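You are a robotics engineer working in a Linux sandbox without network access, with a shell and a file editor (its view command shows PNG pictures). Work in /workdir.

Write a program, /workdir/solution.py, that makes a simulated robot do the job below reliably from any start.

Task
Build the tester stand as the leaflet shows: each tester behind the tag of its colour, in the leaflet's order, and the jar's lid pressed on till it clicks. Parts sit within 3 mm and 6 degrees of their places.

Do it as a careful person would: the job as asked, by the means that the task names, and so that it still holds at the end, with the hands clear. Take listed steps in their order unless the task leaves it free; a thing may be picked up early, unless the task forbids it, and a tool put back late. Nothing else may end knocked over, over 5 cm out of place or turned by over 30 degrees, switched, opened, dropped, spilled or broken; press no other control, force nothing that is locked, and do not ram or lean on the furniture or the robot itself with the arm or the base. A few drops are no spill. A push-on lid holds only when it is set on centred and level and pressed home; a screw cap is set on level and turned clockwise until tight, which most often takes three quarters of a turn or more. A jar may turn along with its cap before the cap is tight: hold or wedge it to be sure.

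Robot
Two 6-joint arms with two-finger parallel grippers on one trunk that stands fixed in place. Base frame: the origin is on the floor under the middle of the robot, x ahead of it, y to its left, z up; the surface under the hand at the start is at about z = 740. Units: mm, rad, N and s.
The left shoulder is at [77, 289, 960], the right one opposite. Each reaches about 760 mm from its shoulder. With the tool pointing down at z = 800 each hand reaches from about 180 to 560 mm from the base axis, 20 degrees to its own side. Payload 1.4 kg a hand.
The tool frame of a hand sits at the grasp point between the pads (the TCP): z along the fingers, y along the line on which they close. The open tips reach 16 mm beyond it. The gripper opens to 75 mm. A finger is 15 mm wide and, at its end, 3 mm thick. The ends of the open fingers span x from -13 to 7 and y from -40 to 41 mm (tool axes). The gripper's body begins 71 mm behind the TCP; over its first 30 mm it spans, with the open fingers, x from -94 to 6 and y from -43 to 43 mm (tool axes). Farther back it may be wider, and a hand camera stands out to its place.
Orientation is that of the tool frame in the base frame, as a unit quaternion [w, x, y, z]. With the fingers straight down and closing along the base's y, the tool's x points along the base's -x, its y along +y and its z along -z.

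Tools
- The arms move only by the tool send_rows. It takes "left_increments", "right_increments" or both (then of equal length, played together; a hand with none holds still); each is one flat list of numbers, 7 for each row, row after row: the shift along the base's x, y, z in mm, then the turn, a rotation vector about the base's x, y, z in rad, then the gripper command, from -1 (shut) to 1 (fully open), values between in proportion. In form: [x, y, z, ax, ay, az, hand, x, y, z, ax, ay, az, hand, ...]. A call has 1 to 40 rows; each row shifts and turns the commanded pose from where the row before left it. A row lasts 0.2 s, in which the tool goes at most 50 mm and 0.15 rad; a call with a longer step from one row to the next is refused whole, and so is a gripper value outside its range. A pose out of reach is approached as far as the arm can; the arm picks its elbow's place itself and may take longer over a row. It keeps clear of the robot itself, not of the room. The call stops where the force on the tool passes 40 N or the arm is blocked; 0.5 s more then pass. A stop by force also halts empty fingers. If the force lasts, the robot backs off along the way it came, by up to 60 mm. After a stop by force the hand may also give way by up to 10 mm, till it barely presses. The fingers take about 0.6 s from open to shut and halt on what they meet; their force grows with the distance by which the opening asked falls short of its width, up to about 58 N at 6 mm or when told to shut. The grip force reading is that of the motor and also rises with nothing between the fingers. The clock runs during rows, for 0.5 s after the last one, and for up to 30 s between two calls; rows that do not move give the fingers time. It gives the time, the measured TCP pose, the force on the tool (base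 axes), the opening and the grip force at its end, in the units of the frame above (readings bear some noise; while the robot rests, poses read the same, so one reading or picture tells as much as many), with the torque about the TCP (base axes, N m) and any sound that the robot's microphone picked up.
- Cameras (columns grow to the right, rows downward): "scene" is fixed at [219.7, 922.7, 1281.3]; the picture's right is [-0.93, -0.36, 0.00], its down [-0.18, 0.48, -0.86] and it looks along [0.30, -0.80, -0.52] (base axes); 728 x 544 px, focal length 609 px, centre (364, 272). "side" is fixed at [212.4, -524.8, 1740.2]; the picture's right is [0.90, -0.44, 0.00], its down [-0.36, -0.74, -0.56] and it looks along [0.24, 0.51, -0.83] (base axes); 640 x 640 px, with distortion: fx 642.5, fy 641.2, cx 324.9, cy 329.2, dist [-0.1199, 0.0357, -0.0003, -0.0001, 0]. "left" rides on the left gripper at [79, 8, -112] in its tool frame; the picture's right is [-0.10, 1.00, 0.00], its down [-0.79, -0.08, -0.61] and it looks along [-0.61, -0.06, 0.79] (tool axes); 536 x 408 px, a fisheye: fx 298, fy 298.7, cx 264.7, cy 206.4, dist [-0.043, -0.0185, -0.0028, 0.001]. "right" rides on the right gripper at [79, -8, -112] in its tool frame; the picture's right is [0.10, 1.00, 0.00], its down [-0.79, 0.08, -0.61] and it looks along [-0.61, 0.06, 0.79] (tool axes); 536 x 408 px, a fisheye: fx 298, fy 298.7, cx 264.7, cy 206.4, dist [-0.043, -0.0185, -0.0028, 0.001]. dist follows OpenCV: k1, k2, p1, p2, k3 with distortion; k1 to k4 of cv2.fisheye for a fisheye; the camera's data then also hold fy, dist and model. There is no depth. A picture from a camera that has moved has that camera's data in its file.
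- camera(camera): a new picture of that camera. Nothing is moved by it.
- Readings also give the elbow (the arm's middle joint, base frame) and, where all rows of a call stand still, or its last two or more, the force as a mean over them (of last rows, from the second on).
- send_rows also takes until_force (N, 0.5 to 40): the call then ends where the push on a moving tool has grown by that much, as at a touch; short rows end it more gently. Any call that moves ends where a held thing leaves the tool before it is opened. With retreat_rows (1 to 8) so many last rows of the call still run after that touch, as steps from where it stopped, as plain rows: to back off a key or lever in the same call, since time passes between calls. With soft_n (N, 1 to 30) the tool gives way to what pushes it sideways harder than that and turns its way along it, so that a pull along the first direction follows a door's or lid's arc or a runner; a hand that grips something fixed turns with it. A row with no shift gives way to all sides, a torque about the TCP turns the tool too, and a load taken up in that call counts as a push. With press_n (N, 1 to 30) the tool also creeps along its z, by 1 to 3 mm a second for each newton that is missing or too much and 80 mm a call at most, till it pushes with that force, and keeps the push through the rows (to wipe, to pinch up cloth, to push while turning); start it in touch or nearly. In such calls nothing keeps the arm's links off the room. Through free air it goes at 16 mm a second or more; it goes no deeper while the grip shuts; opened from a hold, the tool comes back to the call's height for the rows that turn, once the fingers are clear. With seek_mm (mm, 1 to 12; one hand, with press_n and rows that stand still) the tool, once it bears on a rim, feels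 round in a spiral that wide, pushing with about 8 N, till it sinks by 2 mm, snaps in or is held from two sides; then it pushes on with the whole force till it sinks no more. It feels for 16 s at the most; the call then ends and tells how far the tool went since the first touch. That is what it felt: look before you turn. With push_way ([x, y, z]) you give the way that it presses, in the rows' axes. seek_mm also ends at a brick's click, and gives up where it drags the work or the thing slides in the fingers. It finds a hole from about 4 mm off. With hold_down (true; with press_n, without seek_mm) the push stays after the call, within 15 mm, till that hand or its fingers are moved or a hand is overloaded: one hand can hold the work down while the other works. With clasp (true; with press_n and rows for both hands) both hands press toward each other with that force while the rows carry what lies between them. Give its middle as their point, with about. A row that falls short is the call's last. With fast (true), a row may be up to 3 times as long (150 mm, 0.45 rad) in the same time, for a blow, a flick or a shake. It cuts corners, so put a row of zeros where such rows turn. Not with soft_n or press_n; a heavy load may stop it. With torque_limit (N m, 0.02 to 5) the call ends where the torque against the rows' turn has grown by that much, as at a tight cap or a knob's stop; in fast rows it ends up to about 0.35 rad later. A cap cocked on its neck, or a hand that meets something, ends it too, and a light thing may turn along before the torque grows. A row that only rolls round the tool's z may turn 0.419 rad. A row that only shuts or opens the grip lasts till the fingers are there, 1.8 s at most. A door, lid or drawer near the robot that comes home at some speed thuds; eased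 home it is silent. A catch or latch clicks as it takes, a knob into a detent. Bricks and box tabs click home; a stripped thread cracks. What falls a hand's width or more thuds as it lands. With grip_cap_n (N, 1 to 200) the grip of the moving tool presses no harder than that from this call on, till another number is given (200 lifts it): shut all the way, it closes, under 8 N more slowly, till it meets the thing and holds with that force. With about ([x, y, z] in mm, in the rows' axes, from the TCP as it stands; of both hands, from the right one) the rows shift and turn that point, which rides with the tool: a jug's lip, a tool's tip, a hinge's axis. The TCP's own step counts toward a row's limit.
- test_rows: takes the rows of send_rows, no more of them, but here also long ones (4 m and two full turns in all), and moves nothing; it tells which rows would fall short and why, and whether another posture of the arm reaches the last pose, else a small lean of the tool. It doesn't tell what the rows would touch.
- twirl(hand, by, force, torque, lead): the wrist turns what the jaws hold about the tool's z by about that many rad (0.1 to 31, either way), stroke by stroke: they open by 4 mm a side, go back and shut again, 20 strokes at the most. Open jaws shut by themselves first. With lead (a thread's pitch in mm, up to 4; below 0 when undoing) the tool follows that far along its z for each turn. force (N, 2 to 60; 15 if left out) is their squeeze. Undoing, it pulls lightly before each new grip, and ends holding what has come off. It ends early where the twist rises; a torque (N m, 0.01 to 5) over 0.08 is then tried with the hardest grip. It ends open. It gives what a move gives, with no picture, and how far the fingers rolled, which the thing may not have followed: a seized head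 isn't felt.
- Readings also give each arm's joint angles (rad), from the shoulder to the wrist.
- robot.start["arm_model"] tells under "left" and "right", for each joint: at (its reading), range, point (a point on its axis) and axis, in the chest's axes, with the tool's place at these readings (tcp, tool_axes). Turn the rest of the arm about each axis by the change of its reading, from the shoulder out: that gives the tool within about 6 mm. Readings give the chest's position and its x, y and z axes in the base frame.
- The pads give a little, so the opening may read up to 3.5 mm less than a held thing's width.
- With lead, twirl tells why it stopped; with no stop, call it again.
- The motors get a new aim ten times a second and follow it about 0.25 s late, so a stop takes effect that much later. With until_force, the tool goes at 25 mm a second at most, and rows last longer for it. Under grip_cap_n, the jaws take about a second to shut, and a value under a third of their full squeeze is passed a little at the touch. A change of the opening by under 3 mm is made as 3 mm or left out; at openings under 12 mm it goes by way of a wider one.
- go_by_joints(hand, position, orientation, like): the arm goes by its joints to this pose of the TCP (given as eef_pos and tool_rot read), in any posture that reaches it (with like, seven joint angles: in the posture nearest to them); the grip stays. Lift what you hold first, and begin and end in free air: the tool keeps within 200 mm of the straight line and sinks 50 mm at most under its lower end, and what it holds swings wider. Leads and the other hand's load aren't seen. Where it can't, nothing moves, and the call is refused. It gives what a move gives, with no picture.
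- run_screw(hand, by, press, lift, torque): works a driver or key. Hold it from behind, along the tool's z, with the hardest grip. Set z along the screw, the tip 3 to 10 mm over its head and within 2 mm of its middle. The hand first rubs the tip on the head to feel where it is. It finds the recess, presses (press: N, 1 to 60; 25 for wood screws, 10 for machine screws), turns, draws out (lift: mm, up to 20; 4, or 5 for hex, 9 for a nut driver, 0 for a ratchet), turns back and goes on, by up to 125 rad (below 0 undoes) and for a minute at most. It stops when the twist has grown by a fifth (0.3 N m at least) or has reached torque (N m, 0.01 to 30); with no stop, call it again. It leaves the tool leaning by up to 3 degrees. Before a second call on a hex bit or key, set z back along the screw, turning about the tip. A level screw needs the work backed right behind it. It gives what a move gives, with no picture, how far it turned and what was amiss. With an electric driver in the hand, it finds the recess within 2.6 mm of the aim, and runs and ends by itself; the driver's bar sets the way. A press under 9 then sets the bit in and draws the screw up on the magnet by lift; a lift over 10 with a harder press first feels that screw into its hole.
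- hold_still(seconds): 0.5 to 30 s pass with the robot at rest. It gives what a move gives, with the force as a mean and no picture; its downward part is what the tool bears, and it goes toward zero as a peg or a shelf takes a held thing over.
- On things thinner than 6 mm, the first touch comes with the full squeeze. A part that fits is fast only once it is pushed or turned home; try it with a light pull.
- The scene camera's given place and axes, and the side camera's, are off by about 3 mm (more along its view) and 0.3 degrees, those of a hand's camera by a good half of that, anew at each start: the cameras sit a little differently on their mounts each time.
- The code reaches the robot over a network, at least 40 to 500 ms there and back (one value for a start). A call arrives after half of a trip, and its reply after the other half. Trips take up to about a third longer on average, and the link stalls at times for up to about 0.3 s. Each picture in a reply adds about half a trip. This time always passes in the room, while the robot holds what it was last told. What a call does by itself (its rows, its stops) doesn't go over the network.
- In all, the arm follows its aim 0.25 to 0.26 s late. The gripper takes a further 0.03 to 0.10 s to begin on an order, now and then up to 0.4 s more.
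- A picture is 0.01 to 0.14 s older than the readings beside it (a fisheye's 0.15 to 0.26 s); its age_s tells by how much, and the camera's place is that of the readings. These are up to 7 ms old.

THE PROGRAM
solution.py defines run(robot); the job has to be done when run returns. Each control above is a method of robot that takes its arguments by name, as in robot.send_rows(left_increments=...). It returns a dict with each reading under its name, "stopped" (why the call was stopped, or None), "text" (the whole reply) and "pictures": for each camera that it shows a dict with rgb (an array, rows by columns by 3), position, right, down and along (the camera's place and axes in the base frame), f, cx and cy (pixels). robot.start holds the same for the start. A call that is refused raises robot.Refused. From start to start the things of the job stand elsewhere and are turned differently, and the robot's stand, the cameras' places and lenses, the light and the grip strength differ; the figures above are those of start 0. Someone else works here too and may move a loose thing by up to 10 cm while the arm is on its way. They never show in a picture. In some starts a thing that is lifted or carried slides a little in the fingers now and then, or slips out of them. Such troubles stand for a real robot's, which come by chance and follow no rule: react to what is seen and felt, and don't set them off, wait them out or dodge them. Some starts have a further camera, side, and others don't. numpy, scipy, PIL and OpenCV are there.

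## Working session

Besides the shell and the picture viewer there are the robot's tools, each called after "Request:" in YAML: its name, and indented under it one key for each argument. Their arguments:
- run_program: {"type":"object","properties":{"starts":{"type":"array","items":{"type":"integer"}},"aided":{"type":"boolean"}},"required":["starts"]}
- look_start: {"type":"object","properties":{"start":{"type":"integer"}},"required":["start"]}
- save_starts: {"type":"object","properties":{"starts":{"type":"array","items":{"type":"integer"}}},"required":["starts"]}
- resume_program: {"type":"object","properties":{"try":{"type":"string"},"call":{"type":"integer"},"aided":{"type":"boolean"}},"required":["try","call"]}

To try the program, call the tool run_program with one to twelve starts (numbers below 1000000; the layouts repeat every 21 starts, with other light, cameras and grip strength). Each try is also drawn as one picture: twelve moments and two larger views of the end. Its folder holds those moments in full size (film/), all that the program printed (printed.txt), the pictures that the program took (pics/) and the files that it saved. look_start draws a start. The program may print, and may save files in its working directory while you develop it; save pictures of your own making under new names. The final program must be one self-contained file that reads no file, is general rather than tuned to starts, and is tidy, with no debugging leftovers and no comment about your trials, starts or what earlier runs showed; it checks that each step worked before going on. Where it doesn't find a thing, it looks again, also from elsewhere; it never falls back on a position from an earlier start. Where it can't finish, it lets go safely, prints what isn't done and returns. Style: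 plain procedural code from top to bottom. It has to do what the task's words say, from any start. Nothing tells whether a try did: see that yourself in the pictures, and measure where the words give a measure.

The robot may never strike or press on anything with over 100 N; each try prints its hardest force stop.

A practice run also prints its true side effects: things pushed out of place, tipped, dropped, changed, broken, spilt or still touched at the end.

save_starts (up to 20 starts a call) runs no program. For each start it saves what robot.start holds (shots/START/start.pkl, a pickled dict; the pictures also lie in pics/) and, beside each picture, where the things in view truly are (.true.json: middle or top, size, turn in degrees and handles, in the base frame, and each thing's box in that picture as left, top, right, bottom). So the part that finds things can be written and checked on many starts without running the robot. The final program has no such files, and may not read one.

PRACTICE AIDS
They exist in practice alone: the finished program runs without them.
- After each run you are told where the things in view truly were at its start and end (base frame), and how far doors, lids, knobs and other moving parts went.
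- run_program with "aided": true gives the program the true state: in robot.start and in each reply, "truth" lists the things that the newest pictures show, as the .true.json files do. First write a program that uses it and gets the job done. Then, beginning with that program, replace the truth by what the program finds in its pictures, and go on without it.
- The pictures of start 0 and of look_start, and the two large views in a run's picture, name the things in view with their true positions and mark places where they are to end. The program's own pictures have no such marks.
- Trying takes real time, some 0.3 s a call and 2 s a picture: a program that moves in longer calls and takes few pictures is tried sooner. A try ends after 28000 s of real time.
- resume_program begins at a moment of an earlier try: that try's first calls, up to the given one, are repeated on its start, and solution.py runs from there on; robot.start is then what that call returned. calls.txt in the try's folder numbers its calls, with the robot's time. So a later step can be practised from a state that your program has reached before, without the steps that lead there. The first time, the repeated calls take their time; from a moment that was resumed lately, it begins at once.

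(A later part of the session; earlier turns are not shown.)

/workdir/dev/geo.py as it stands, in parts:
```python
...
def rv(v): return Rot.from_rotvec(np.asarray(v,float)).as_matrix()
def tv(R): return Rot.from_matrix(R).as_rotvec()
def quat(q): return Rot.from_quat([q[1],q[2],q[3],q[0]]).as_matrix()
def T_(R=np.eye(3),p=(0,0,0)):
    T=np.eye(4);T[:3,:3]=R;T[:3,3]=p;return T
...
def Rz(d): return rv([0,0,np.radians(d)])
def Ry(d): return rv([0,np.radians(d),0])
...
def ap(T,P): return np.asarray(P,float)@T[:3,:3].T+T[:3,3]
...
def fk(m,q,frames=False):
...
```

Request:
run_program:
  starts: [0]
  aided: true

```text
start 0: the program ran to its end; ended at 28 s after 29 calls; force stops 0; side effects: none; picture: runs/005_start0/film.png
truly, at the start (base frame, mm): pink stone plinth middle [520.0, 94.0, 750.0], turned 31.0 degrees; stepped side middle [619.0, 451.0, 825.0], turned 4.0 degrees; stepped side middle [662.0, 454.0, 825.0], turned 4.0 degrees; wooden step middle [320.0, 409.0, 748.0], turned -101.0 degrees; wooden step middle [516.0, 389.0, 754.0], turned -86.0 degrees; name board middle [578.0, 393.0, 778.0], turned -86.0 degrees; red scent tag middle [475.0, -191.0, 763.0], turned -95.0 degrees; red tester middle [583.0, -270.0, 784.0], turned -95.0 degrees; orange scent tag middle [463.0, -331.0, 763.0], turned -95.0 degrees; orange tester middle [649.0, -206.0, 784.0], turned -95.0 degrees; yellow scent tag middle [435.0, -188.0, 763.0], turned -95.0 degrees; yellow tester middle [643.0, -275.0, 784.0], turned -95.0 degrees; green scent tag middle [469.0, -261.0, 763.0], turned -95.0 degrees; green tester middle [577.0, -340.0, 784.0], turned -95.0 degrees; blue scent tag middle [424.0, -327.0, 763.0], turned -95.0 degrees; blue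 tester middle [637.0, -345.0, 784.0], turned -95.0 degrees
truly, at the end (base frame, mm): pink stone plinth middle [520.0, 94.0, 750.0], turned 31.0 degrees; stepped side middle [619.0, 451.0, 825.0], turned 4.0 degrees; stepped side middle [662.0, 454.0, 825.0], turned 4.0 degrees; wooden step middle [320.0, 409.0, 748.0], turned -101.0 degrees; wooden step middle [516.0, 389.0, 754.0], turned -86.0 degrees; name board middle [578.0, 393.0, 778.0], turned -86.0 degrees; red scent tag middle [475.0, -191.0, 763.0], turned -95.0 degrees; red tester middle [583.0, -270.0, 784.0], turned -95.0 degrees; orange scent tag middle [463.0, -331.0, 763.0], turned -95.0 degrees; orange tester middle [649.0, -206.0, 784.0], turned -95.0 degrees; yellow scent tag middle [435.0, -188.0, 763.0], turned -95.0 degrees; yellow tester middle [643.0, -275.0, 784.0], turned -95.0 degrees; green scent tag middle [469.0, -261.0, 763.0], turned -95.0 degrees; green tester middle [577.0, -340.0, 784.0], turned -95.0 degrees; blue scent tag middle [424.0, -327.0, 763.0], turned -95.0 degrees; blue tester middle [637.0, -345.0, 784.0], turned -95.0 degrees
hes the last pose from here)', 'left hand would fall short': 'row 1 (row 1: the arm is stretched; short by 210.0 mm and 0.0 rad; no clear posture reaches the last pose from here)', 'truth': [{'name': 'pink stone plinth', 'centre': [520.0, 94.0, 750.0], 'size': [230.0, 190.0, 20.0], 'yaw': 31.0, 'tilt': 0, 'foot_top_z': [740.0, 760.0]}, {'name': 'stepped side', 'centre': [619.0, 451.0, 825.0], 'size': [8.0, 120.0, 155.0], 'yaw': 4.0, 'tilt': 0, 'foot_top_z': [748.0, 903.0]}, {'name': 'stepped side', 'centre': [662.0, 454.0, 825.0], 'size': [8.0, 120.0, 155.0], 'yaw': 4.0, 'tilt': 0, 'foot_top_z': [748.0, 903.0]}, {'name': 'wooden step', 'centre':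 [320.0, 409.0, 748.0], 'size': [216.0, 48.0, 16.0], 'yaw': -101.0, 'tilt': 0, 'foot_top_z': [740.0, 756.0]}, {'name': 'wooden step', 'centre': [516.0, 389.0, 754.0], 'size': [216.0, 48.0, 16.0], 'yaw': -86.0, 'tilt': 0, 'foot_top_z': [746.0, 762.0]}, {'name': 'name board', 'centre': [578.0, 393.0, 778.0], 'size': [222.0, 4.0, 60.0], 'yaw': -86.0, 'tilt': 0, 'foot_top_z': [748.0, 808.0]}, {'name': 'red scent tag', 'centre': [475.0, -191.0, 763.0], 'size': [36.0, 3.0, 30.0], 'yaw': -95.0, 'tilt': 0, 'foot_top_z': [748.0, 778.0]}, {'name': 'red tester', 'centre': [583.0, -270.0, 784.0], 'size': [25.0, 25.0, 72.0], 'yaw': -95.0, 'tilt': 0, 'foot_top_z': [748.0, 820.0]}, {'name': 'orange scent tag', 'centre': [463.0, -331.0, 763.0], 'size': [36.0, 3.0, 30.0], 'yaw': -95.0, 'tilt': 0, 'foot_top_z': [748.0, 778.0]}, {'name': 'orange tester', 'centre': [649.0, -206.0, 784.0], 'size': [25.0, 25.0, 72.0], 'yaw': -95.0, 'tilt': 0, 'foot_top_z': [748.0, 820.0]}, {'name': 'yellow scent tag', 'centre': [435.0, -188.0, 763.0], 'size': [36.0, 3.0, 30.0], 'yaw': -95.0, 'tilt': 0, 'foot_top_z': [748.0, 778.0]}, {'name': 'yellow tester', 'centre': [643.0, -275.0, 784.0], 'size': [25.0, 25.0, 72.0], 'yaw': -95.0, 'tilt': 0, 'foot_top_z': [748.0, 820.0]}, {'name': 'green scent tag', 'centre': [469.0, -261.0, 763.0], 'size': [36.0, 3.0, 30.0], 'yaw': -95.0, 'tilt': 0, 'foot_top_z': [748.0, 778.0]}, {'name': 'green tester', 'centre': [577.0, -340.0, 784.0], 'size': [25.0, 25.0, 72.0], 'yaw': -95.0, 'tilt': 0, 'foot_top_z': [748.0, 820.0]}, {'name': 'blue scent tag', 'centre': [424.0, -327.0, 763.0], 'size': [36.0, 3.0, 30.0], 'yaw': -95.0, 'tilt': 0, 'foot_top_z': [748.0, 778.0]}, {'name': 'blue tester', 'centre': [637.0, -345.0, 784.0], 'size': [25.0, 25.0, 72.0], 'yaw': -95.0, 'tilt': 0, 'foot_top_z':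 [748.0, 820.0]}], 'pictures': {}}
```

```bash
cd /workdir; ls runs/005_start0 runs/005_start0/*/; cut -c1-400 runs/005_start0/printed.txt | tail -80; head -5 runs/005_start0/calls.txt | cut -c1-300
```

```text
runs/005_start0:
calls.txt
film
film.png
pics
printed.txt
solution.py

runs/005_start0/film/:
00_0s.png
01_5s.png
02_5s.png
03_11s.png
04_11s.png
05_17s.png
06_17s.png
07_22s.png
08_22s.png
09_27s.png
10_27s.png
11_28s.png

runs/005_start0/pics/:
000_left.json
000_left.png
000_right.json
000_right.png
000_scene.json
000_scene.png
000_side.json
000_side.png
005_left.json
005_left.png
008_left.json
008_left.png
012_left.json
012_left.png
015_left.json
015_left.png
019_left.json
019_left.png
022_left.json
022_left.png
026_left.json
026_left.png
029_left.json
029_left.png
033_left.json
033_left.png
left_contact_force: [0.6, 0.1, 0.7]
left_mean force: [0.26, -0.09, 0.14]
left_torque: [-0.01, 0.02, -0.03]
left_opening: 74.9
left_grip_force: 0.1
left_joint angles: [0.565, 0.312, 0.0, 1.536, 1.304, 1.562, 0.56]
left_elbow: [145.1, 245.9, 1211.0]
right_eef_pos: [232.9, -492.5, 960.4]
right_tool_rot: [-0.003, 0.003, 1.0, 0.003]
right_contact_force: [0.4, -0.8, -0.2]
right_mean force: [-0.12, 0.05, -0.18]
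right_torque: [0.02, -0.01, 0.03]
right_opening: 74.9
right_grip_force: 0.0
right_joint angles: [-0.726, 0.08, 0.0, 1.82, 1.25, 1.573, -0.721]
right_elbow: [90.8, -327.0, 1223.2]
left joints allow a turn about the tool's z of: [2.793, -1.396]
chest position: [-0.1, -0.0, 959.9]
chest axes: [[1.0, 0.0, 0.0], [0.0, 1.0, 0.0], [0.0, 0.0, 1.0]]
dict_keys(['stopped', 'text', 't', 'left_eef_pos', 'left_tool_rot', 'left_contact_force', 'left_mean force', 'left_torque', 'left_opening', 'left_grip_force', 'left_joint angles', 'left_elbow', 'right_eef_pos', 'right_tool_rot', 'right_contact_force', 'right_mean force', 'right_torque', 'right_opening', 'right_grip_force', 'right_joint angles', 'right_elbow', "left joints allow a turn about the to
zero t 1.3 [311.7 111.  962.4] err [-0.1  0.2  0. ] [0.   0.   0.11] [0.6, 0.1, 0.7] None []
0.8009142875671387
move t 4.2 [ 553.3  115.5 1001.1] err [-6.7 -0.5  1.1] [-0.39  0.85 -0.26] [-0.5, 0.5, 0.3] None []
zero t 5.1 [ 554.3  116.  1001.2] err [-5.7  0.   1.2] [-0.32  0.74 -0.12] [-2.3, 0.2, -0.8] None []
cam 0.7099118232727051 dict_keys(['stopped', 'text', 'taken', 'truth', 'pictures']) taken ['left']
0.5044684410095215
move t 7.1 [636.4 230.4 962.1] err [-3.6  0.4  2.1] [0.08 0.23 0.41] [0.6, -0.6, 1.0] None []
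zero t 8.1 [636.6 230.8 961.8] err [-3.4  0.8  1.8] [0.08 0.23 0.41] [-1.1, 0.2, 0.1] None []
cam 0.5746786594390869 dict_keys(['stopped', 'text', 'taken', 'truth', 'pictures']) taken ['left']
0.47867369651794434
move t 9.7 [639.8 117.1 965.6] err [-0.2  1.1  5.6] [-0.38 -0.65 -0.28] [-6.3, 1.4, -1.3] None []
zero t 10.7 [639.7 116.7 966. ] err [-0.3  0.7  6. ] [-0.34 -0.8  -0.39] [-2.9, 0.9, -1.1] None []
cam 0.695664644241333 dict_keys(['stopped', 'text', 'taken', 'truth', 'pictures']) taken ['left']
0.3129308223724365
move t 12.0 [635.8  69.8 947.2] err [ -4.2  69.8 -12.8] [ 0.79  1.82 -0.42] [1.2, -0.1, 0.4] None []
zero t 12.9 [636.5  69.7 938.2] err [ -3.5  69.7 -21.8] [ 1.    2.44 -0.33] [2.6, -1.2, -0.8] None []
cam 0.5487480163574219 dict_keys(['stopped', 'text', 'taken', 'truth', 'pictures']) taken ['left']
0.776822566986084
move t 15.6 [591.3 299.  863.8] err [ -8.7  69.  -16.2] [0.1  2.29 0.66] [2.6, -0.3, -2.1] None []
zero t 16.6 [588.3 298.9 860.1] err [-11.7  68.9 -19.9] [0.2  2.91 0.71] [-0.9, 0.1, -0.8] None []
cam 0.6639459133148193 dict_keys(['stopped', 'text', 'taken', 'truth', 'pictures']) taken ['left']
0.4732074737548828
move t 18.2 [599.  184.6 883.7] err [-1.  68.6  3.7] [-0.34 -0.9  -0.39] [-2.9, 1.0, 1.0] None []
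zero t 19.2 [599.  184.3 883.9] err [-1.  68.3  3.9] [-0.34 -1.01 -0.39] [-2.1, 0.4, 0.5] None []
cam 0.6339201927185059 dict_keys(['stopped', 'text', 'taken', 'truth', 'pictures']) taken ['left']
0.3965439796447754
move t 20.9 [599.3  69.2 884. ] err [-0.7 69.2  4. ] [-0.49 -0.69 -0.33] [-4.4, 2.0, 0.5] None []
zero t 21.9 [599.3  68.9 884.3] err [-0.7 68.9  4.3] [-0.49 -0.69 -0.33] [-1.7, 1.4, -0.9] None []
cam 0.7027125358581543 dict_keys(['stopped', 'text', 'taken', 'truth', 'pictures']) taken ['left']
0.30701541900634766
move t 23.1 [600.3  88.  825.9] err [ 0.3 68.   5.9] [ 0.25 -1.11 -0.04] [-2.0, 1.2, 0.5] None []
zero t 24.1 [600.3  88.  826. ] err [ 0.3 68.   6. ] [ 0.36 -1.11 -0.01] [-1.2, 1.5, 0.4] None []
cam 0.5681266784667969 dict_keys(['stopped', 'text', 'taken', 'truth', 'pictures']) taken ['left']
0.5401995182037354
move t 26.4 [596.7 268.6 818.9] err [ -3.3  68.6 -11.1] [0.22 1.28 0.43] [1.5, 0.5, -1.6] None []
zero t 27.3 [596.8 269.8 818.6] err [ -3.2  69.8 -11.4] [0.19 1.28 0.54] [1.7, -0.6, -1.1] None []
cam 0.654259204864502 dict_keys(['stopped', 'text', 'taken', 'truth', 'pictures']) taken ['left']
t: 27.3
left_eef_pos: [596.8, 269.8, 818.6]
left_tool_rot: [0.29, -0.004, 0.957, 0.003]
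left_contact_force: [1.7, -0.6, -1.1]
left_mean force: [2.14, -0.36, -0.55]
left_torque: [0.0, 0.03, 0.01]
left_opening: 74.9
left_grip_force: 0.0
left_joint angles: [0.066, 0.803, 0.0, 1.417, 0.335, 1.616, 0.061]
left_elbow: [269.0, 286.0, 1143.1]
right_eef_pos: [232.9, -492.5, 960.3]
right_tool_rot: [-0.004, 0.002, 1.0, 0.003]
right_contact_force: [0.3, 0.3, 0.2]
right_mean force: [0.11, 0.0, 0.01]
right_torque: [0.02, 0.01, 0.0]
right_opening: 74.9
right_grip_force: 0.0
right_joint angles: [-0.726, 0.08, 0.0, 1.82, 1.25, 1.573, -0.721]
right_elbow: [90.8, -327.0, 1223.2]
left joints allow a turn about the tool's z of: [2.094, -1.92]
chest position: [-0.1, -0.0, 959.9]
chest axes: [[1.0, 0.0, 0.0], [0.0, 1.0, 0.0], [0.0, 0.0, 1.0]]
{'stopped': None, 'text': 'left hand would fall short: row 1 (row 1: the arm is stretched; short by 210.0 mm and 0.0 rad; no clear posture reaches the last pose from here)', 'left hand would fall short': 'row 1 (row 1: the arm is stretched; short by 210.0 mm and 0.0 rad; no clear posture reaches the last pose from here)', 'truth': [{'name': 'pink stone plinth', 'centre': [520.0, 94.0, 750.0], 'siz
1 1.3 s send_rows
2 4.2 s send_rows
3 5.1 s send_rows
4 5.2 s camera
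5 7.1 s send_rows
```

```bash
cd /workdir; cat > tools/mont.py <<'E'
import sys,cv2,numpy as np
def mont(files,out,cols=3,scale=1.0,rot=False):
    ims=[]
    for f in files:
        im=cv2.imread(f) if isinstance(f,str) else f
        if rot: im=im[::-1,::-1].copy()
        im=cv2.resize(im,None,fx=scale,fy=scale,interpolation=cv2.INTER_CUBIC if scale>1 else cv2.INTER_AREA)
        if isinstance(f,str): cv2.putText(im,f.split('/')[-1][:-4],(5,18),0,0.6,(0,0,255),2)
        ims.append(im)
    H=max(i.shape[0] for i in ims);W=max(i.shape[1] for i in ims)
    ims=[cv2.copyMakeBorder(i,0,H-i.shape[0],0,W-i.shape[1],0) for i in ims]
    cols=min(cols,len(ims))
    while len(ims)%cols: ims.append(np.zeros_like(ims[0]))
    cv2.imwrite(out,np.vstack([np.hstack(ims[k:k+cols]) for k in range(0,len(ims),cols)]))
if __name__=='__main__':
    a=sys.argv
    mont(a[5:],a[1],int(a[2]),float(a[3]),a[4]=='r')
E
python3 tools/mont.py viz/a.png 3 1.25 r runs/005_start0/pics/0{05,08,12,15,19,22,26,29,33}_left.png
```

```text
(no output)
```

View /workdir/viz/a.png

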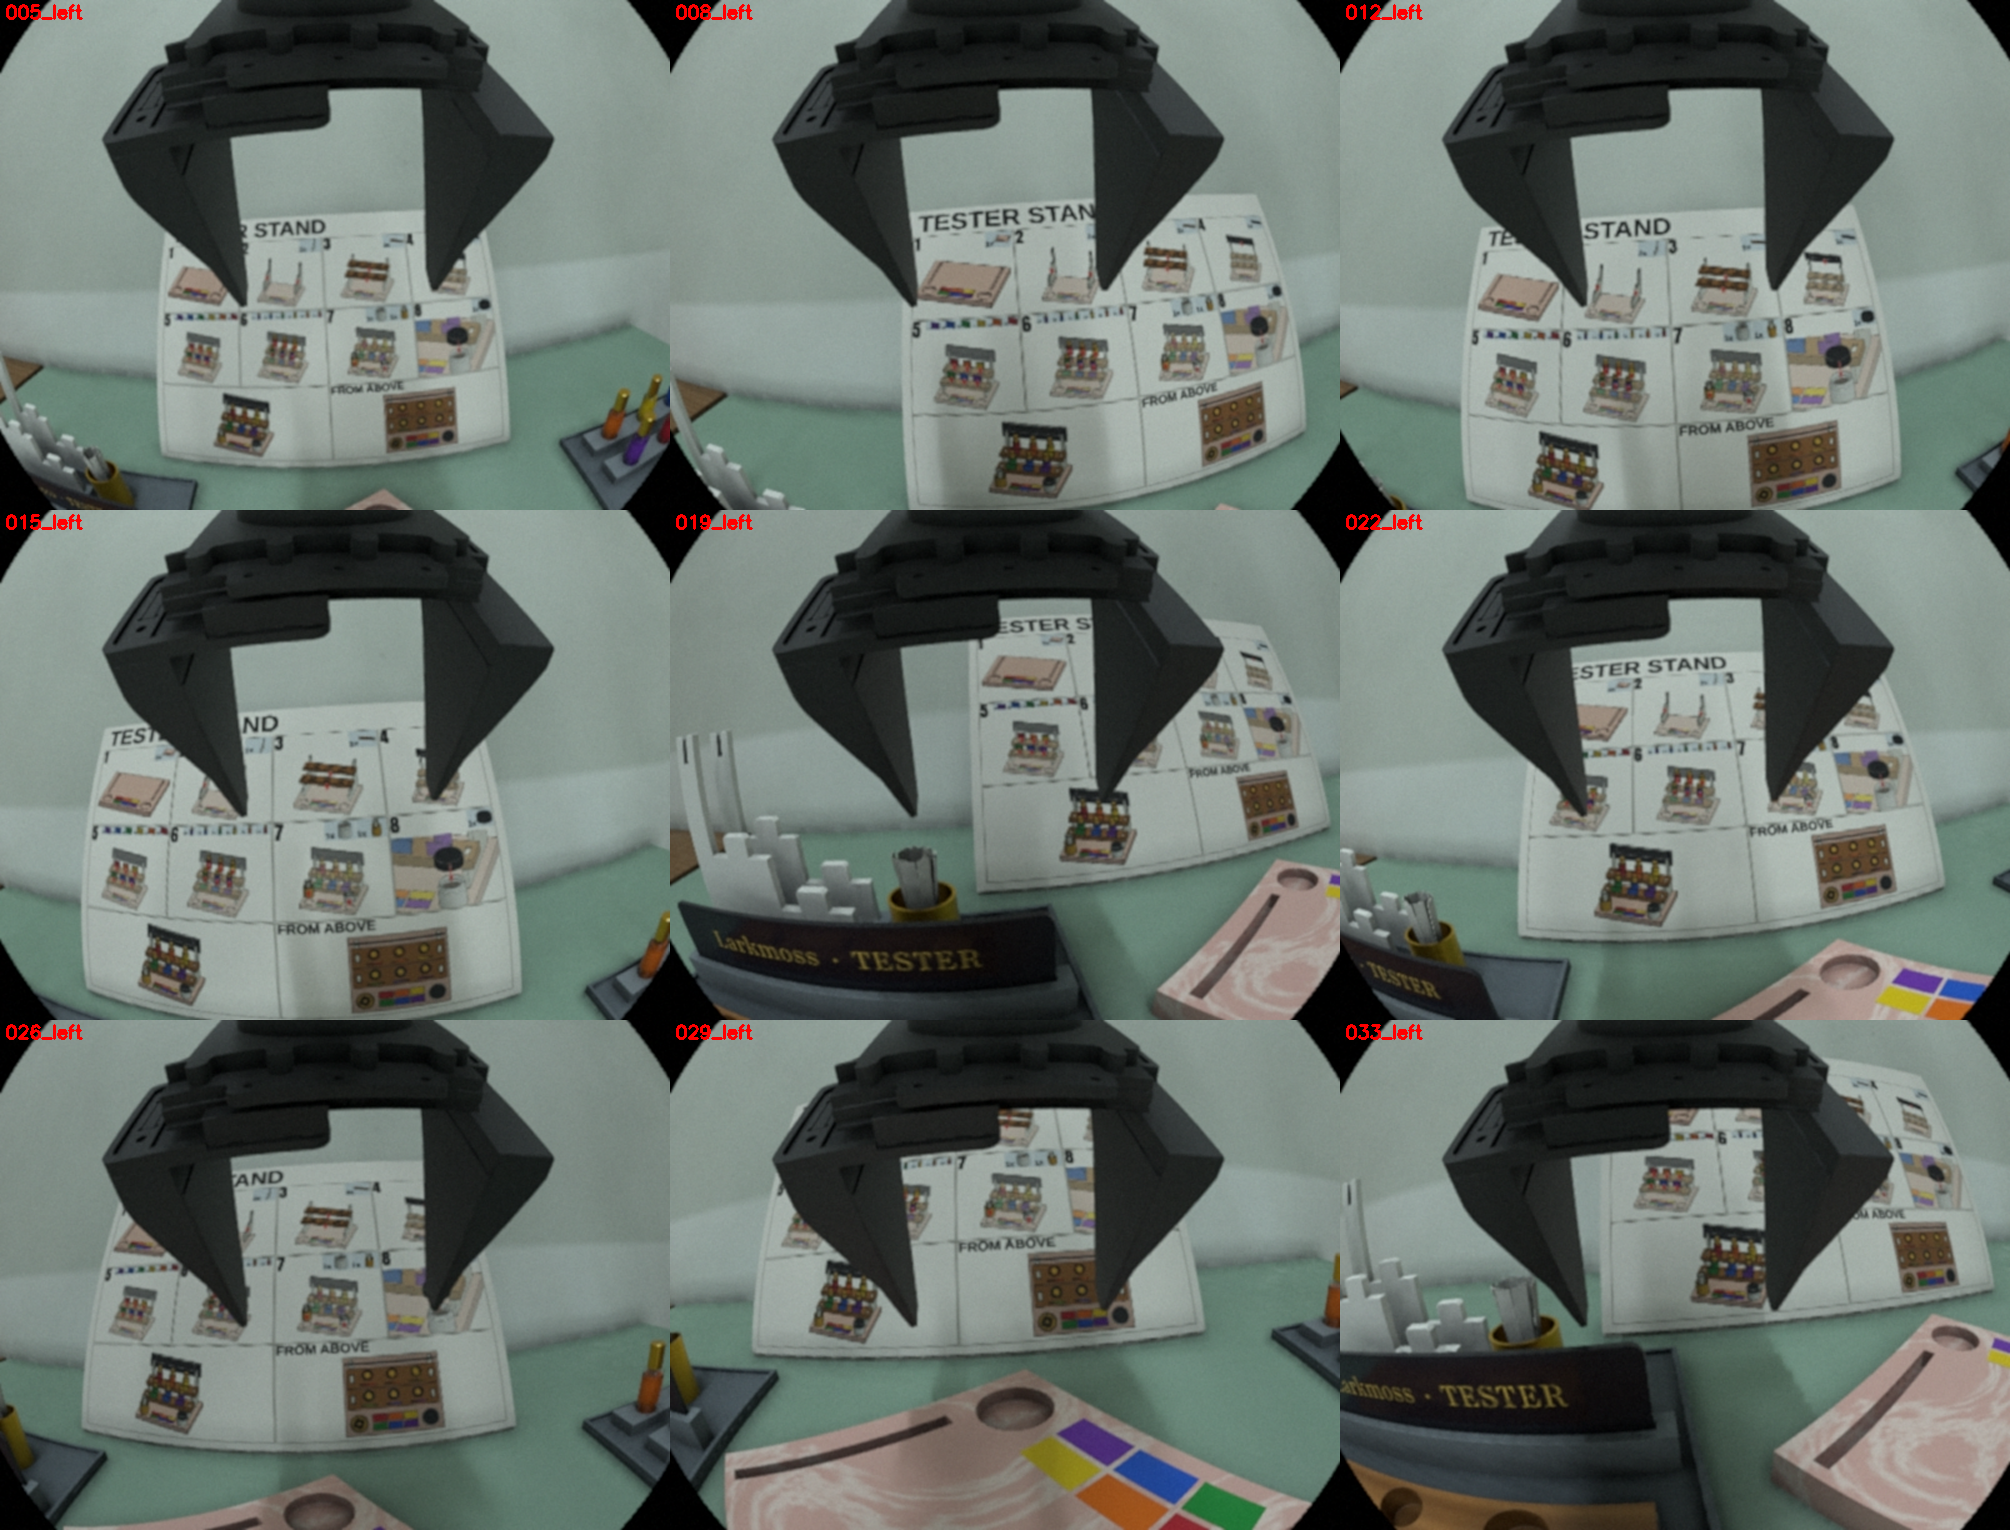

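```bash
cd /workdir; python3 - <<'E'
import cv2,numpy as np
a=cv2.imread('runs/005_start0/pics/012_left.png')[::-1,::-1][190:408,100:460]
b=cv2.imread('runs/005_start0/pics/015_left.png')[::-1,::-1][190:408,60:420]
im=np.vstack([a,b]);im=cv2.resize(im,None,fx=4,fy=4,interpolation=cv2.INTER_LANCZOS4).astype(float)
im=im+1.2*(im-cv2.GaussianBlur(im,(0,0),4))
cv2.imwrite('viz/a.png',np.clip(im*1.4,0,255))
E
```

```text
[ WARN:0@0.300] global loadsave.cpp:1063 imwrite_ Unsupported depth image for selected encoder is fallbacked to CV_8U.
```

View /workdir/viz/a.png

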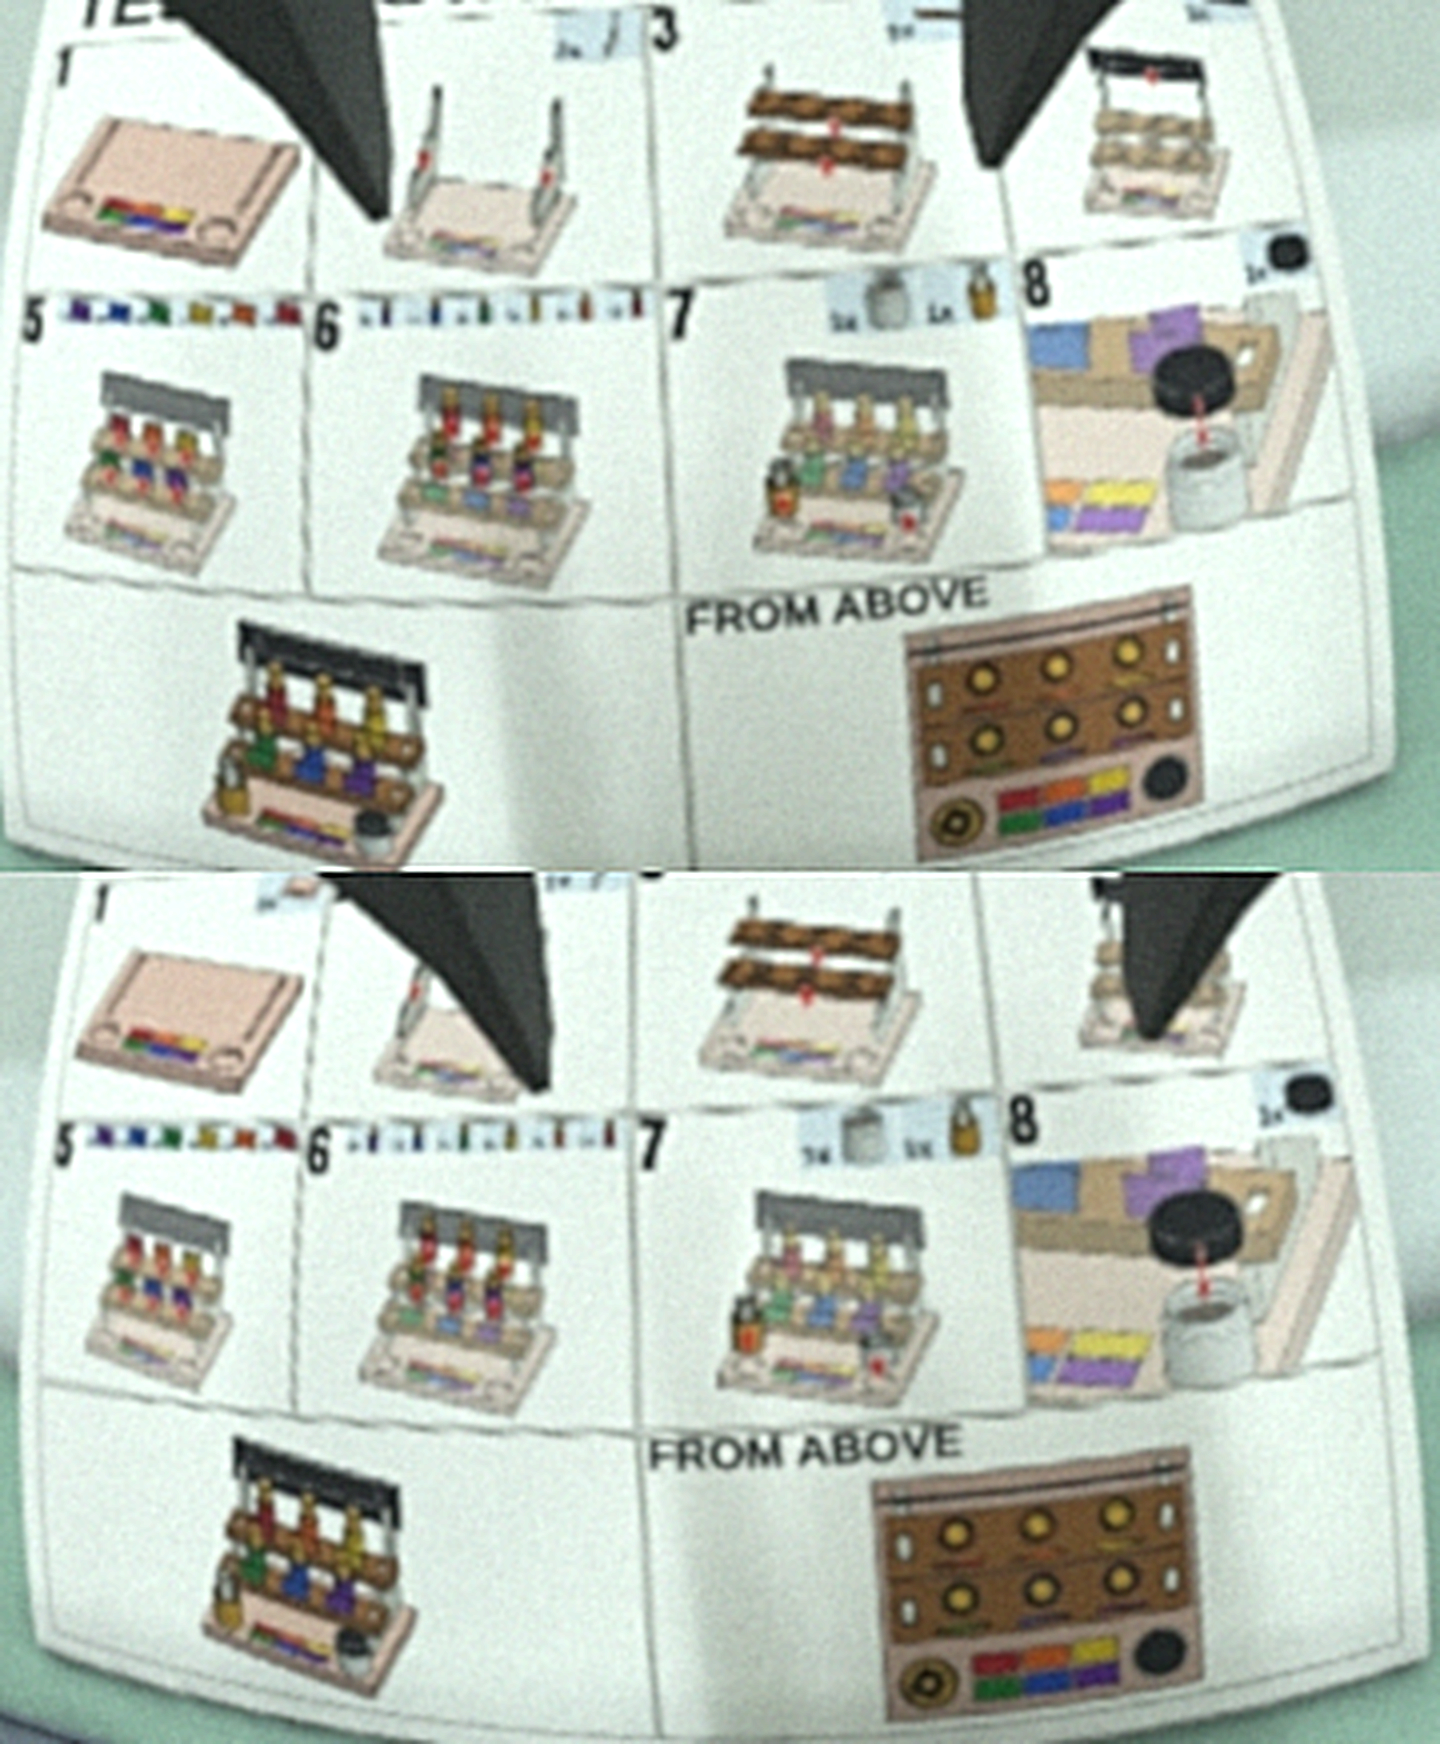

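```bash
cd /workdir; cat >> dev/geo.py <<'E'
JI=[0,1,3,4,5,6]
def jac(m,q):
    E,Ts=fk(m,q,True);J=np.zeros((6,7))
    for i in JI:
        a=Ts[i][:3,:3]@np.array(m['axis'][i]);p=ap(Ts[i],m['point'][i])+[0,0,960]
        J[:3,i]=np.cross(a,E[:3,3]-p);J[3:,i]=a*200
    return E,J
def ik(m,T,q0=None):
    q=np.array(m['at'] if q0 is None else q0,float);lo,hi=np.array(m['range']).T
    for it in range(80):
        E,J=jac(m,q);e=np.r_[T[:3,3]-E[:3,3],200*tv(T[:3,:3]@E[:3,:3].T)]
        if np.linalg.norm(e)<1e-3:break
        d=J.T@np.linalg.solve(J@J.T+np.eye(6)*(1+0.5*np.linalg.norm(e)),e)
        q=np.clip(q+d*min(1,0.3/(np.abs(d).max()+1e-9)),lo,hi)
    return q,np.linalg.norm(e)
def down(yaw=0,tilt=0,roll=0): return Rz(yaw)@Ry(-tilt)@Rz(roll)@np.diag([-1.,1,-1])
def pose(r,h): return T_(quat(r[h+'_tool_rot']),r[h+'_eef_pos'])
E
cat > dev/base.py <<'E'
import time,pickle
LOG=[]
class S: pass
def init(robot):
    np.set_printoptions(precision=2,suppress=True,linewidth=200)
    S.robot=robot;S.r=robot.start;S.m=robot.start['arm_model']
    S.C={h:pose(S.r,h) for h in('left','right')};S.g={'left':1,'right':1}
    S.q={h:np.array(S.r[h+'_joint angles']) for h in S.C}
    LOG.append(('start',{k:v for k,v in S.r.items()}))
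def path(h,Ts,g=None,**kw):
    g=S.g[h] if g is None else g;S.g[h]=g
    rows=[]
    for B in Ts:
        A=S.C[h];rows+=[float(x) for x in list(B[:3,3]-A[:3,3])+list(tv(B[:3,:3]@A[:3,:3].T))+[g]];S.C[h]=B
    for k in range(0,len(rows),280):
        S.r=S.robot.send_rows(**{h+'_increments':rows[k:k+280]},**kw)
        if S.r['stopped'] or 'short' in S.r['text']: print('!!',S.r['stopped'],[l for l in S.r['text'].split('\n') if 'short' in l])
    S.q[h]=ik(S.m[h],S.C[h],S.q[h])[0]
    LOG.append(('move',h,S.C[h].copy(),S.q[h].copy(),S.r))
    return S.r
def line(h,B,g=None,step=25,rstep=0.1,rest=0,**kw):
    A=S.C[h];d=B[:3,3]-A[:3,3];w=tv(B[:3,:3]@A[:3,:3].T)
    n=int(max(1,np.ceil(np.linalg.norm(d)/step),np.ceil(np.linalg.norm(w)/rstep)))
    return path(h,[T_(rv(w*k/n)@A[:3,:3],A[:3,3]+d*k/n) for k in range(1,n+1)]+[B]*rest,g,**kw)
def jmove(h,q,g=None,rest=0,step=0.08):
    q0=S.q[h];n=int(max(1,np.ceil(np.abs(q-q0).max()/step)))
    while True:
        Ts=[fk(S.m[h],q0+(q-q0)*k/n) for k in range(n+1)]
        if all(np.linalg.norm(a[:3,3]-b[:3,3])<45 and np.linalg.norm(tv(a[:3,:3]@b[:3,:3].T))<0.14 for a,b in zip(Ts,Ts[1:])):break
        n+=1
    S.q[h]=q
    return path(h,Ts[1:]+[Ts[-1]]*rest,g)
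def snap(c):
    r=S.robot.camera(camera=c);LOG.append(('pic',c,r['pictures'][c],S.r,r.get('truth')));return r['pictures'][c]
def save(): pickle.dump(LOG,open('log.pkl','wb'))
E
cat > dev/e2.py <<'E'
def run(robot):
    init(robot)
    rng=np.random.default_rng(0)
    for h,p in(('left',(480,200,930)),('right',(450,-230,900))):
        line(h,T_(down(0,20),p))
        for k in range(4): path(h,[S.C[h]]*2)
        q0=S.q[h].copy();d=np.array([1,1,0,1,1,1,1.])*0.003
        for sg,n in((1,16),(-1,28),(1,20)):
            for k in range(n): jmove(h,S.q[h]+sg*d)
        for k in range(14):
            jmove(h,q0+rng.uniform(-0.12,0.12,7)*(d>0));path(h,[S.C[h]]*2);path(h,[S.C[h]]*5)
        jmove(h,np.array(S.m[h]['at']))
    save()
E
cat dev/geo.py dev/base.py dev/e2.py > solution.py
```

```text
(no output)
```

Request:
run_program:
  starts: [0,1]

```text
start 0: the program ran to its end; ended at 219 s after 224 calls; force stops 0; side effects: none; picture: runs/006_start0/film.png
truly, at the start (base frame, mm): pink stone plinth middle [520.0, 94.0, 750.0], turned 31.0 degrees; stepped side middle [619.0, 451.0, 825.0], turned 4.0 degrees; stepped side middle [662.0, 454.0, 825.0], turned 4.0 degrees; wooden step middle [320.0, 409.0, 748.0], turned -101.0 degrees; wooden step middle [516.0, 389.0, 754.0], turned -86.0 degrees; name board middle [578.0, 393.0, 778.0], turned -86.0 degrees; red scent tag middle [475.0, -191.0, 763.0], turned -95.0 degrees; red tester middle [583.0, -270.0, 784.0], turned -95.0 degrees; orange scent tag middle [463.0, -331.0, 763.0], turned -95.0 degrees; orange tester middle [649.0, -206.0, 784.0], turned -95.0 degrees; yellow scent tag middle [435.0, -188.0, 763.0], turned -95.0 degrees; yellow tester middle [643.0, -275.0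, 784.0], turned -95.0 degrees; green scent tag middle [469.0, -261.0, 763.0], turned -95.0 degrees; green tester middle [577.0, -340.0, 784.0], turned -95.0 degrees; blue scent tag middle [424.0, -327.0, 763.0], turned -95.0 degrees; blue tester middle [637.0, -345.0, 784.0], turned -95.0 degrees
truly, at the end (base frame, mm): pink stone plinth middle [520.0, 94.0, 750.0], turned 31.0 degrees; stepped side middle [619.0, 451.0, 825.0], turned 4.0 degrees; stepped side middle [662.0, 454.0, 825.0], turned 4.0 degrees; wooden step middle [320.0, 409.0, 748.0], turned -101.0 degrees; wooden step middle [516.0, 389.0, 754.0], turned -86.0 degrees; name board middle [578.0, 393.0, 778.0], turned -86.0 degrees; red scent tag middle [475.0, -191.0, 763.0], turned -95.0 degrees; red tester middle [583.0, -270.0, 784.0], turned -95.0 degrees; orange scent tag middle [463.0, -331.0, 763.0], turned -95.0 degrees; orange tester middle [649.0, -206.0, 784.0], turned -95.0 degrees; yellow scent tag middle [435.0, -188.0, 763.0], turned -95.0 degrees; yellow tester middle [643.0, -275.0, 784.0], turned -95.0 degrees; green scent tag middle [469.0, -261.0, 763.0], turned -95.0 degrees; green tester middle [577.0, -340.0, 784.0], turned -95.0 degrees; blue scent tag middle [424.0, -327.0, 763.0], turned -95.0 degrees; blue tester middle [637.0, -345.0, 784.0], turned -95.0 degrees

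start 1: the program ran to its end; ended at 241 s after 224 calls; force stops 0; side effects: none; picture: runs/006_start1/film.png
truly, at the start (base frame, mm): pink stone plinth middle [500.0, 124.0, 750.0], turned -5.0 degrees; stepped side middle [622.0, 446.0, 825.0], turned 2.0 degrees; stepped side middle [665.0, 447.0, 825.0], turned 2.0 degrees; wooden step middle [440.0, 386.0, 754.0], turned -88.0 degrees; wooden step middle [516.0, 388.0, 754.0], turned -88.0 degrees; name board middle [578.0, 390.0, 778.0], turned -88.0 degrees; red scent tag middle [473.0, -114.0, 763.0], turned -90.0 degrees; red tester middle [586.0, -185.0, 784.0], turned -90.0 degrees; orange scent tag middle [472.0, -254.0, 763.0], turned -90.0 degrees; orange tester middle [647.0, -115.0, 784.0], turned -90.0 degrees; yellow scent tag middle [433.0, -114.0, 763.0], turned -90.0 degrees; yellow tester middle [646.0, -185.0, 784.0], turned -90.0 degrees; green scent tag middle [472.0, -184.0, 763.0], turned -90.0 degrees; green tester middle [586.0, -255.0, 784.0], turned -90.0 degrees; blue scent tag middle [432.0, -254.0, 763.0], turned -90.0 degrees; blue tester middle [646.0, -255.0, 784.0], turned -90.0 degrees
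truly, at the end (base frame, mm): pink stone plinth middle [500.0, 124.0, 750.0], turned -5.0 degrees; stepped side middle [622.0, 446.0, 825.0], turned 2.0 degrees; stepped side middle [665.0, 447.0, 825.0], turned 2.0 degrees; wooden step middle [440.0, 386.0, 754.0], turned -88.0 degrees; wooden step middle [516.0, 388.0, 754.0], turned -88.0 degrees; name board middle [578.0, 390.0, 778.0], turned -88.0 degrees; red scent tag middle [473.0, -114.0, 763.0], turned -90.0 degrees; red tester middle [586.0, -185.0, 784.0], turned -90.0 degrees; orange scent tag middle [472.0, -254.0, 763.0], turned -90.0 degrees; orange tester middle [647.0, -115.0, 784.0], turned -90.0 degrees; yellow scent tag middle [433.0, -114.0, 763.0], turned -90.0 degrees; yellow tester middle [646.0, -185.0, 784.0], turned -90.0 degrees; green scent tag middle [472.0, -184.0, 763.0], turned -90.0 degrees; green tester middle [586.0, -255.0, 784.0], turned -90.0 degrees; blue scent tag middle [432.0, -254.0, 763.0], turned -90.0 degrees; blue tester middle [646.0, -255.0, 784.0], turned -90.0 degrees
```

```bash
cd /workdir; ls runs/006_start0; cat runs/006_start*/printed.txt | head; cat > tools/plot.py <<'E'
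import numpy as np,cv2
COL=[(200,0,0),(0,140,0),(0,0,220),(0,150,200),(180,0,180),(150,150,0),(60,60,60)]
def plot(series,title='',size=(600,300),dots=False,eq=False):
    W,H=size;im=np.full((H,W,3),255,np.uint8)
    xs=np.concatenate([np.asarray(s[0],float) for s in series]);ys=np.concatenate([np.asarray(s[1],float) for s in series])
    x0,x1,y0,y1=xs.min(),xs.max()+1e-9,ys.min(),ys.max()+1e-9
    f=lambda x,y:(int(55+(x-x0)/(x1-x0)*(W-65)),int(H-20-(y-y0)/(y1-y0)*(H-40)))
    for v in np.linspace(y0,y1,5): cv2.line(im,f(x0,v),f(x1,v),(225,225,225));cv2.putText(im,'%.3g'%v,(0,f(x0,v)[1]+4),0,0.4,(0,0,0))
    if y0<0<y1: cv2.line(im,f(x0,0),f(x1,0),(150,150,150))
    for v in np.linspace(x0,x1,5): cv2.putText(im,'%.3g'%v,(f(v,y0)[0]-20,H-4),0,0.4,(0,0,0))
    for i,s in enumerate(series):
        P=[f(a,b) for a,b in zip(s[0],s[1])]
        if not dots: cv2.polylines(im,[np.array(P)],False,COL[i%7],1,cv2.LINE_AA)
        for p in P: cv2.circle(im,p,2,COL[i%7],-1)
    cv2.putText(im,title,(60,14),0,0.5,(0,0,0));return im
def grid(ims,cols,out):
    ims=list(ims)
    while len(ims)%cols: ims.append(np.zeros_like(ims[0]))
    cv2.imwrite(out,np.vstack([np.hstack(ims[k:k+cols]) for k in range(0,len(ims),cols)]))
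E
python3 - <<'E'
import sys;sys.path[:0]=['dev','tools']
from geo import *;from plot import *
import pickle
np.set_printoptions(precision=2,suppress=True,linewidth=200)
ims=[]
D={}
for s in (0,1):
  L=pickle.load(open(f'runs/006_start{s}/log.pkl','rb'));m=L[0][1]['arm_model']
  for h in('left','right'):
    M=[l for l in L[1:] if l[1]==h]
    qc=np.array([l[3] for l in M]);q=np.array([l[4][h+'_joint angles'] for l in M]);D[s,h]=(qc,q)
    e=np.array([fk(m[h],qq)[:3,3]-l[4][h+'_eef_pos'] for qq,l in zip(q,M)]);print(e.mean(0),e.std(0))
for j in JI:
    ims.append(plot([((qc[4:69,j]-qc[4,j])*1e3,(q[4:69,j]-qc[4,j])*1e3) for qc,q in D.values()],'j%d q vs cmd'%j))
    ims.append(plot([(np.arange(len(q)),(q[:,j]-qc[:,j])*1e3) for qc,q in D.values()],'j%d err'%j,size=(600,300)))
grid(ims,2,'viz/a.png')
E
```

```text
calls.txt
film
film.png
log.pkl
pics
printed.txt
solution.py
[-0.04 -0.06 -0.13] [0.24 0.26 0.31]
[-0.08 -0.08  0.03] [0.26 0.27 0.29]
[-0.03  0.02  0.01] [0.24 0.29 0.29]
[-0.06 -0.05 -0.01] [0.28 0.26 0.3 ]
```

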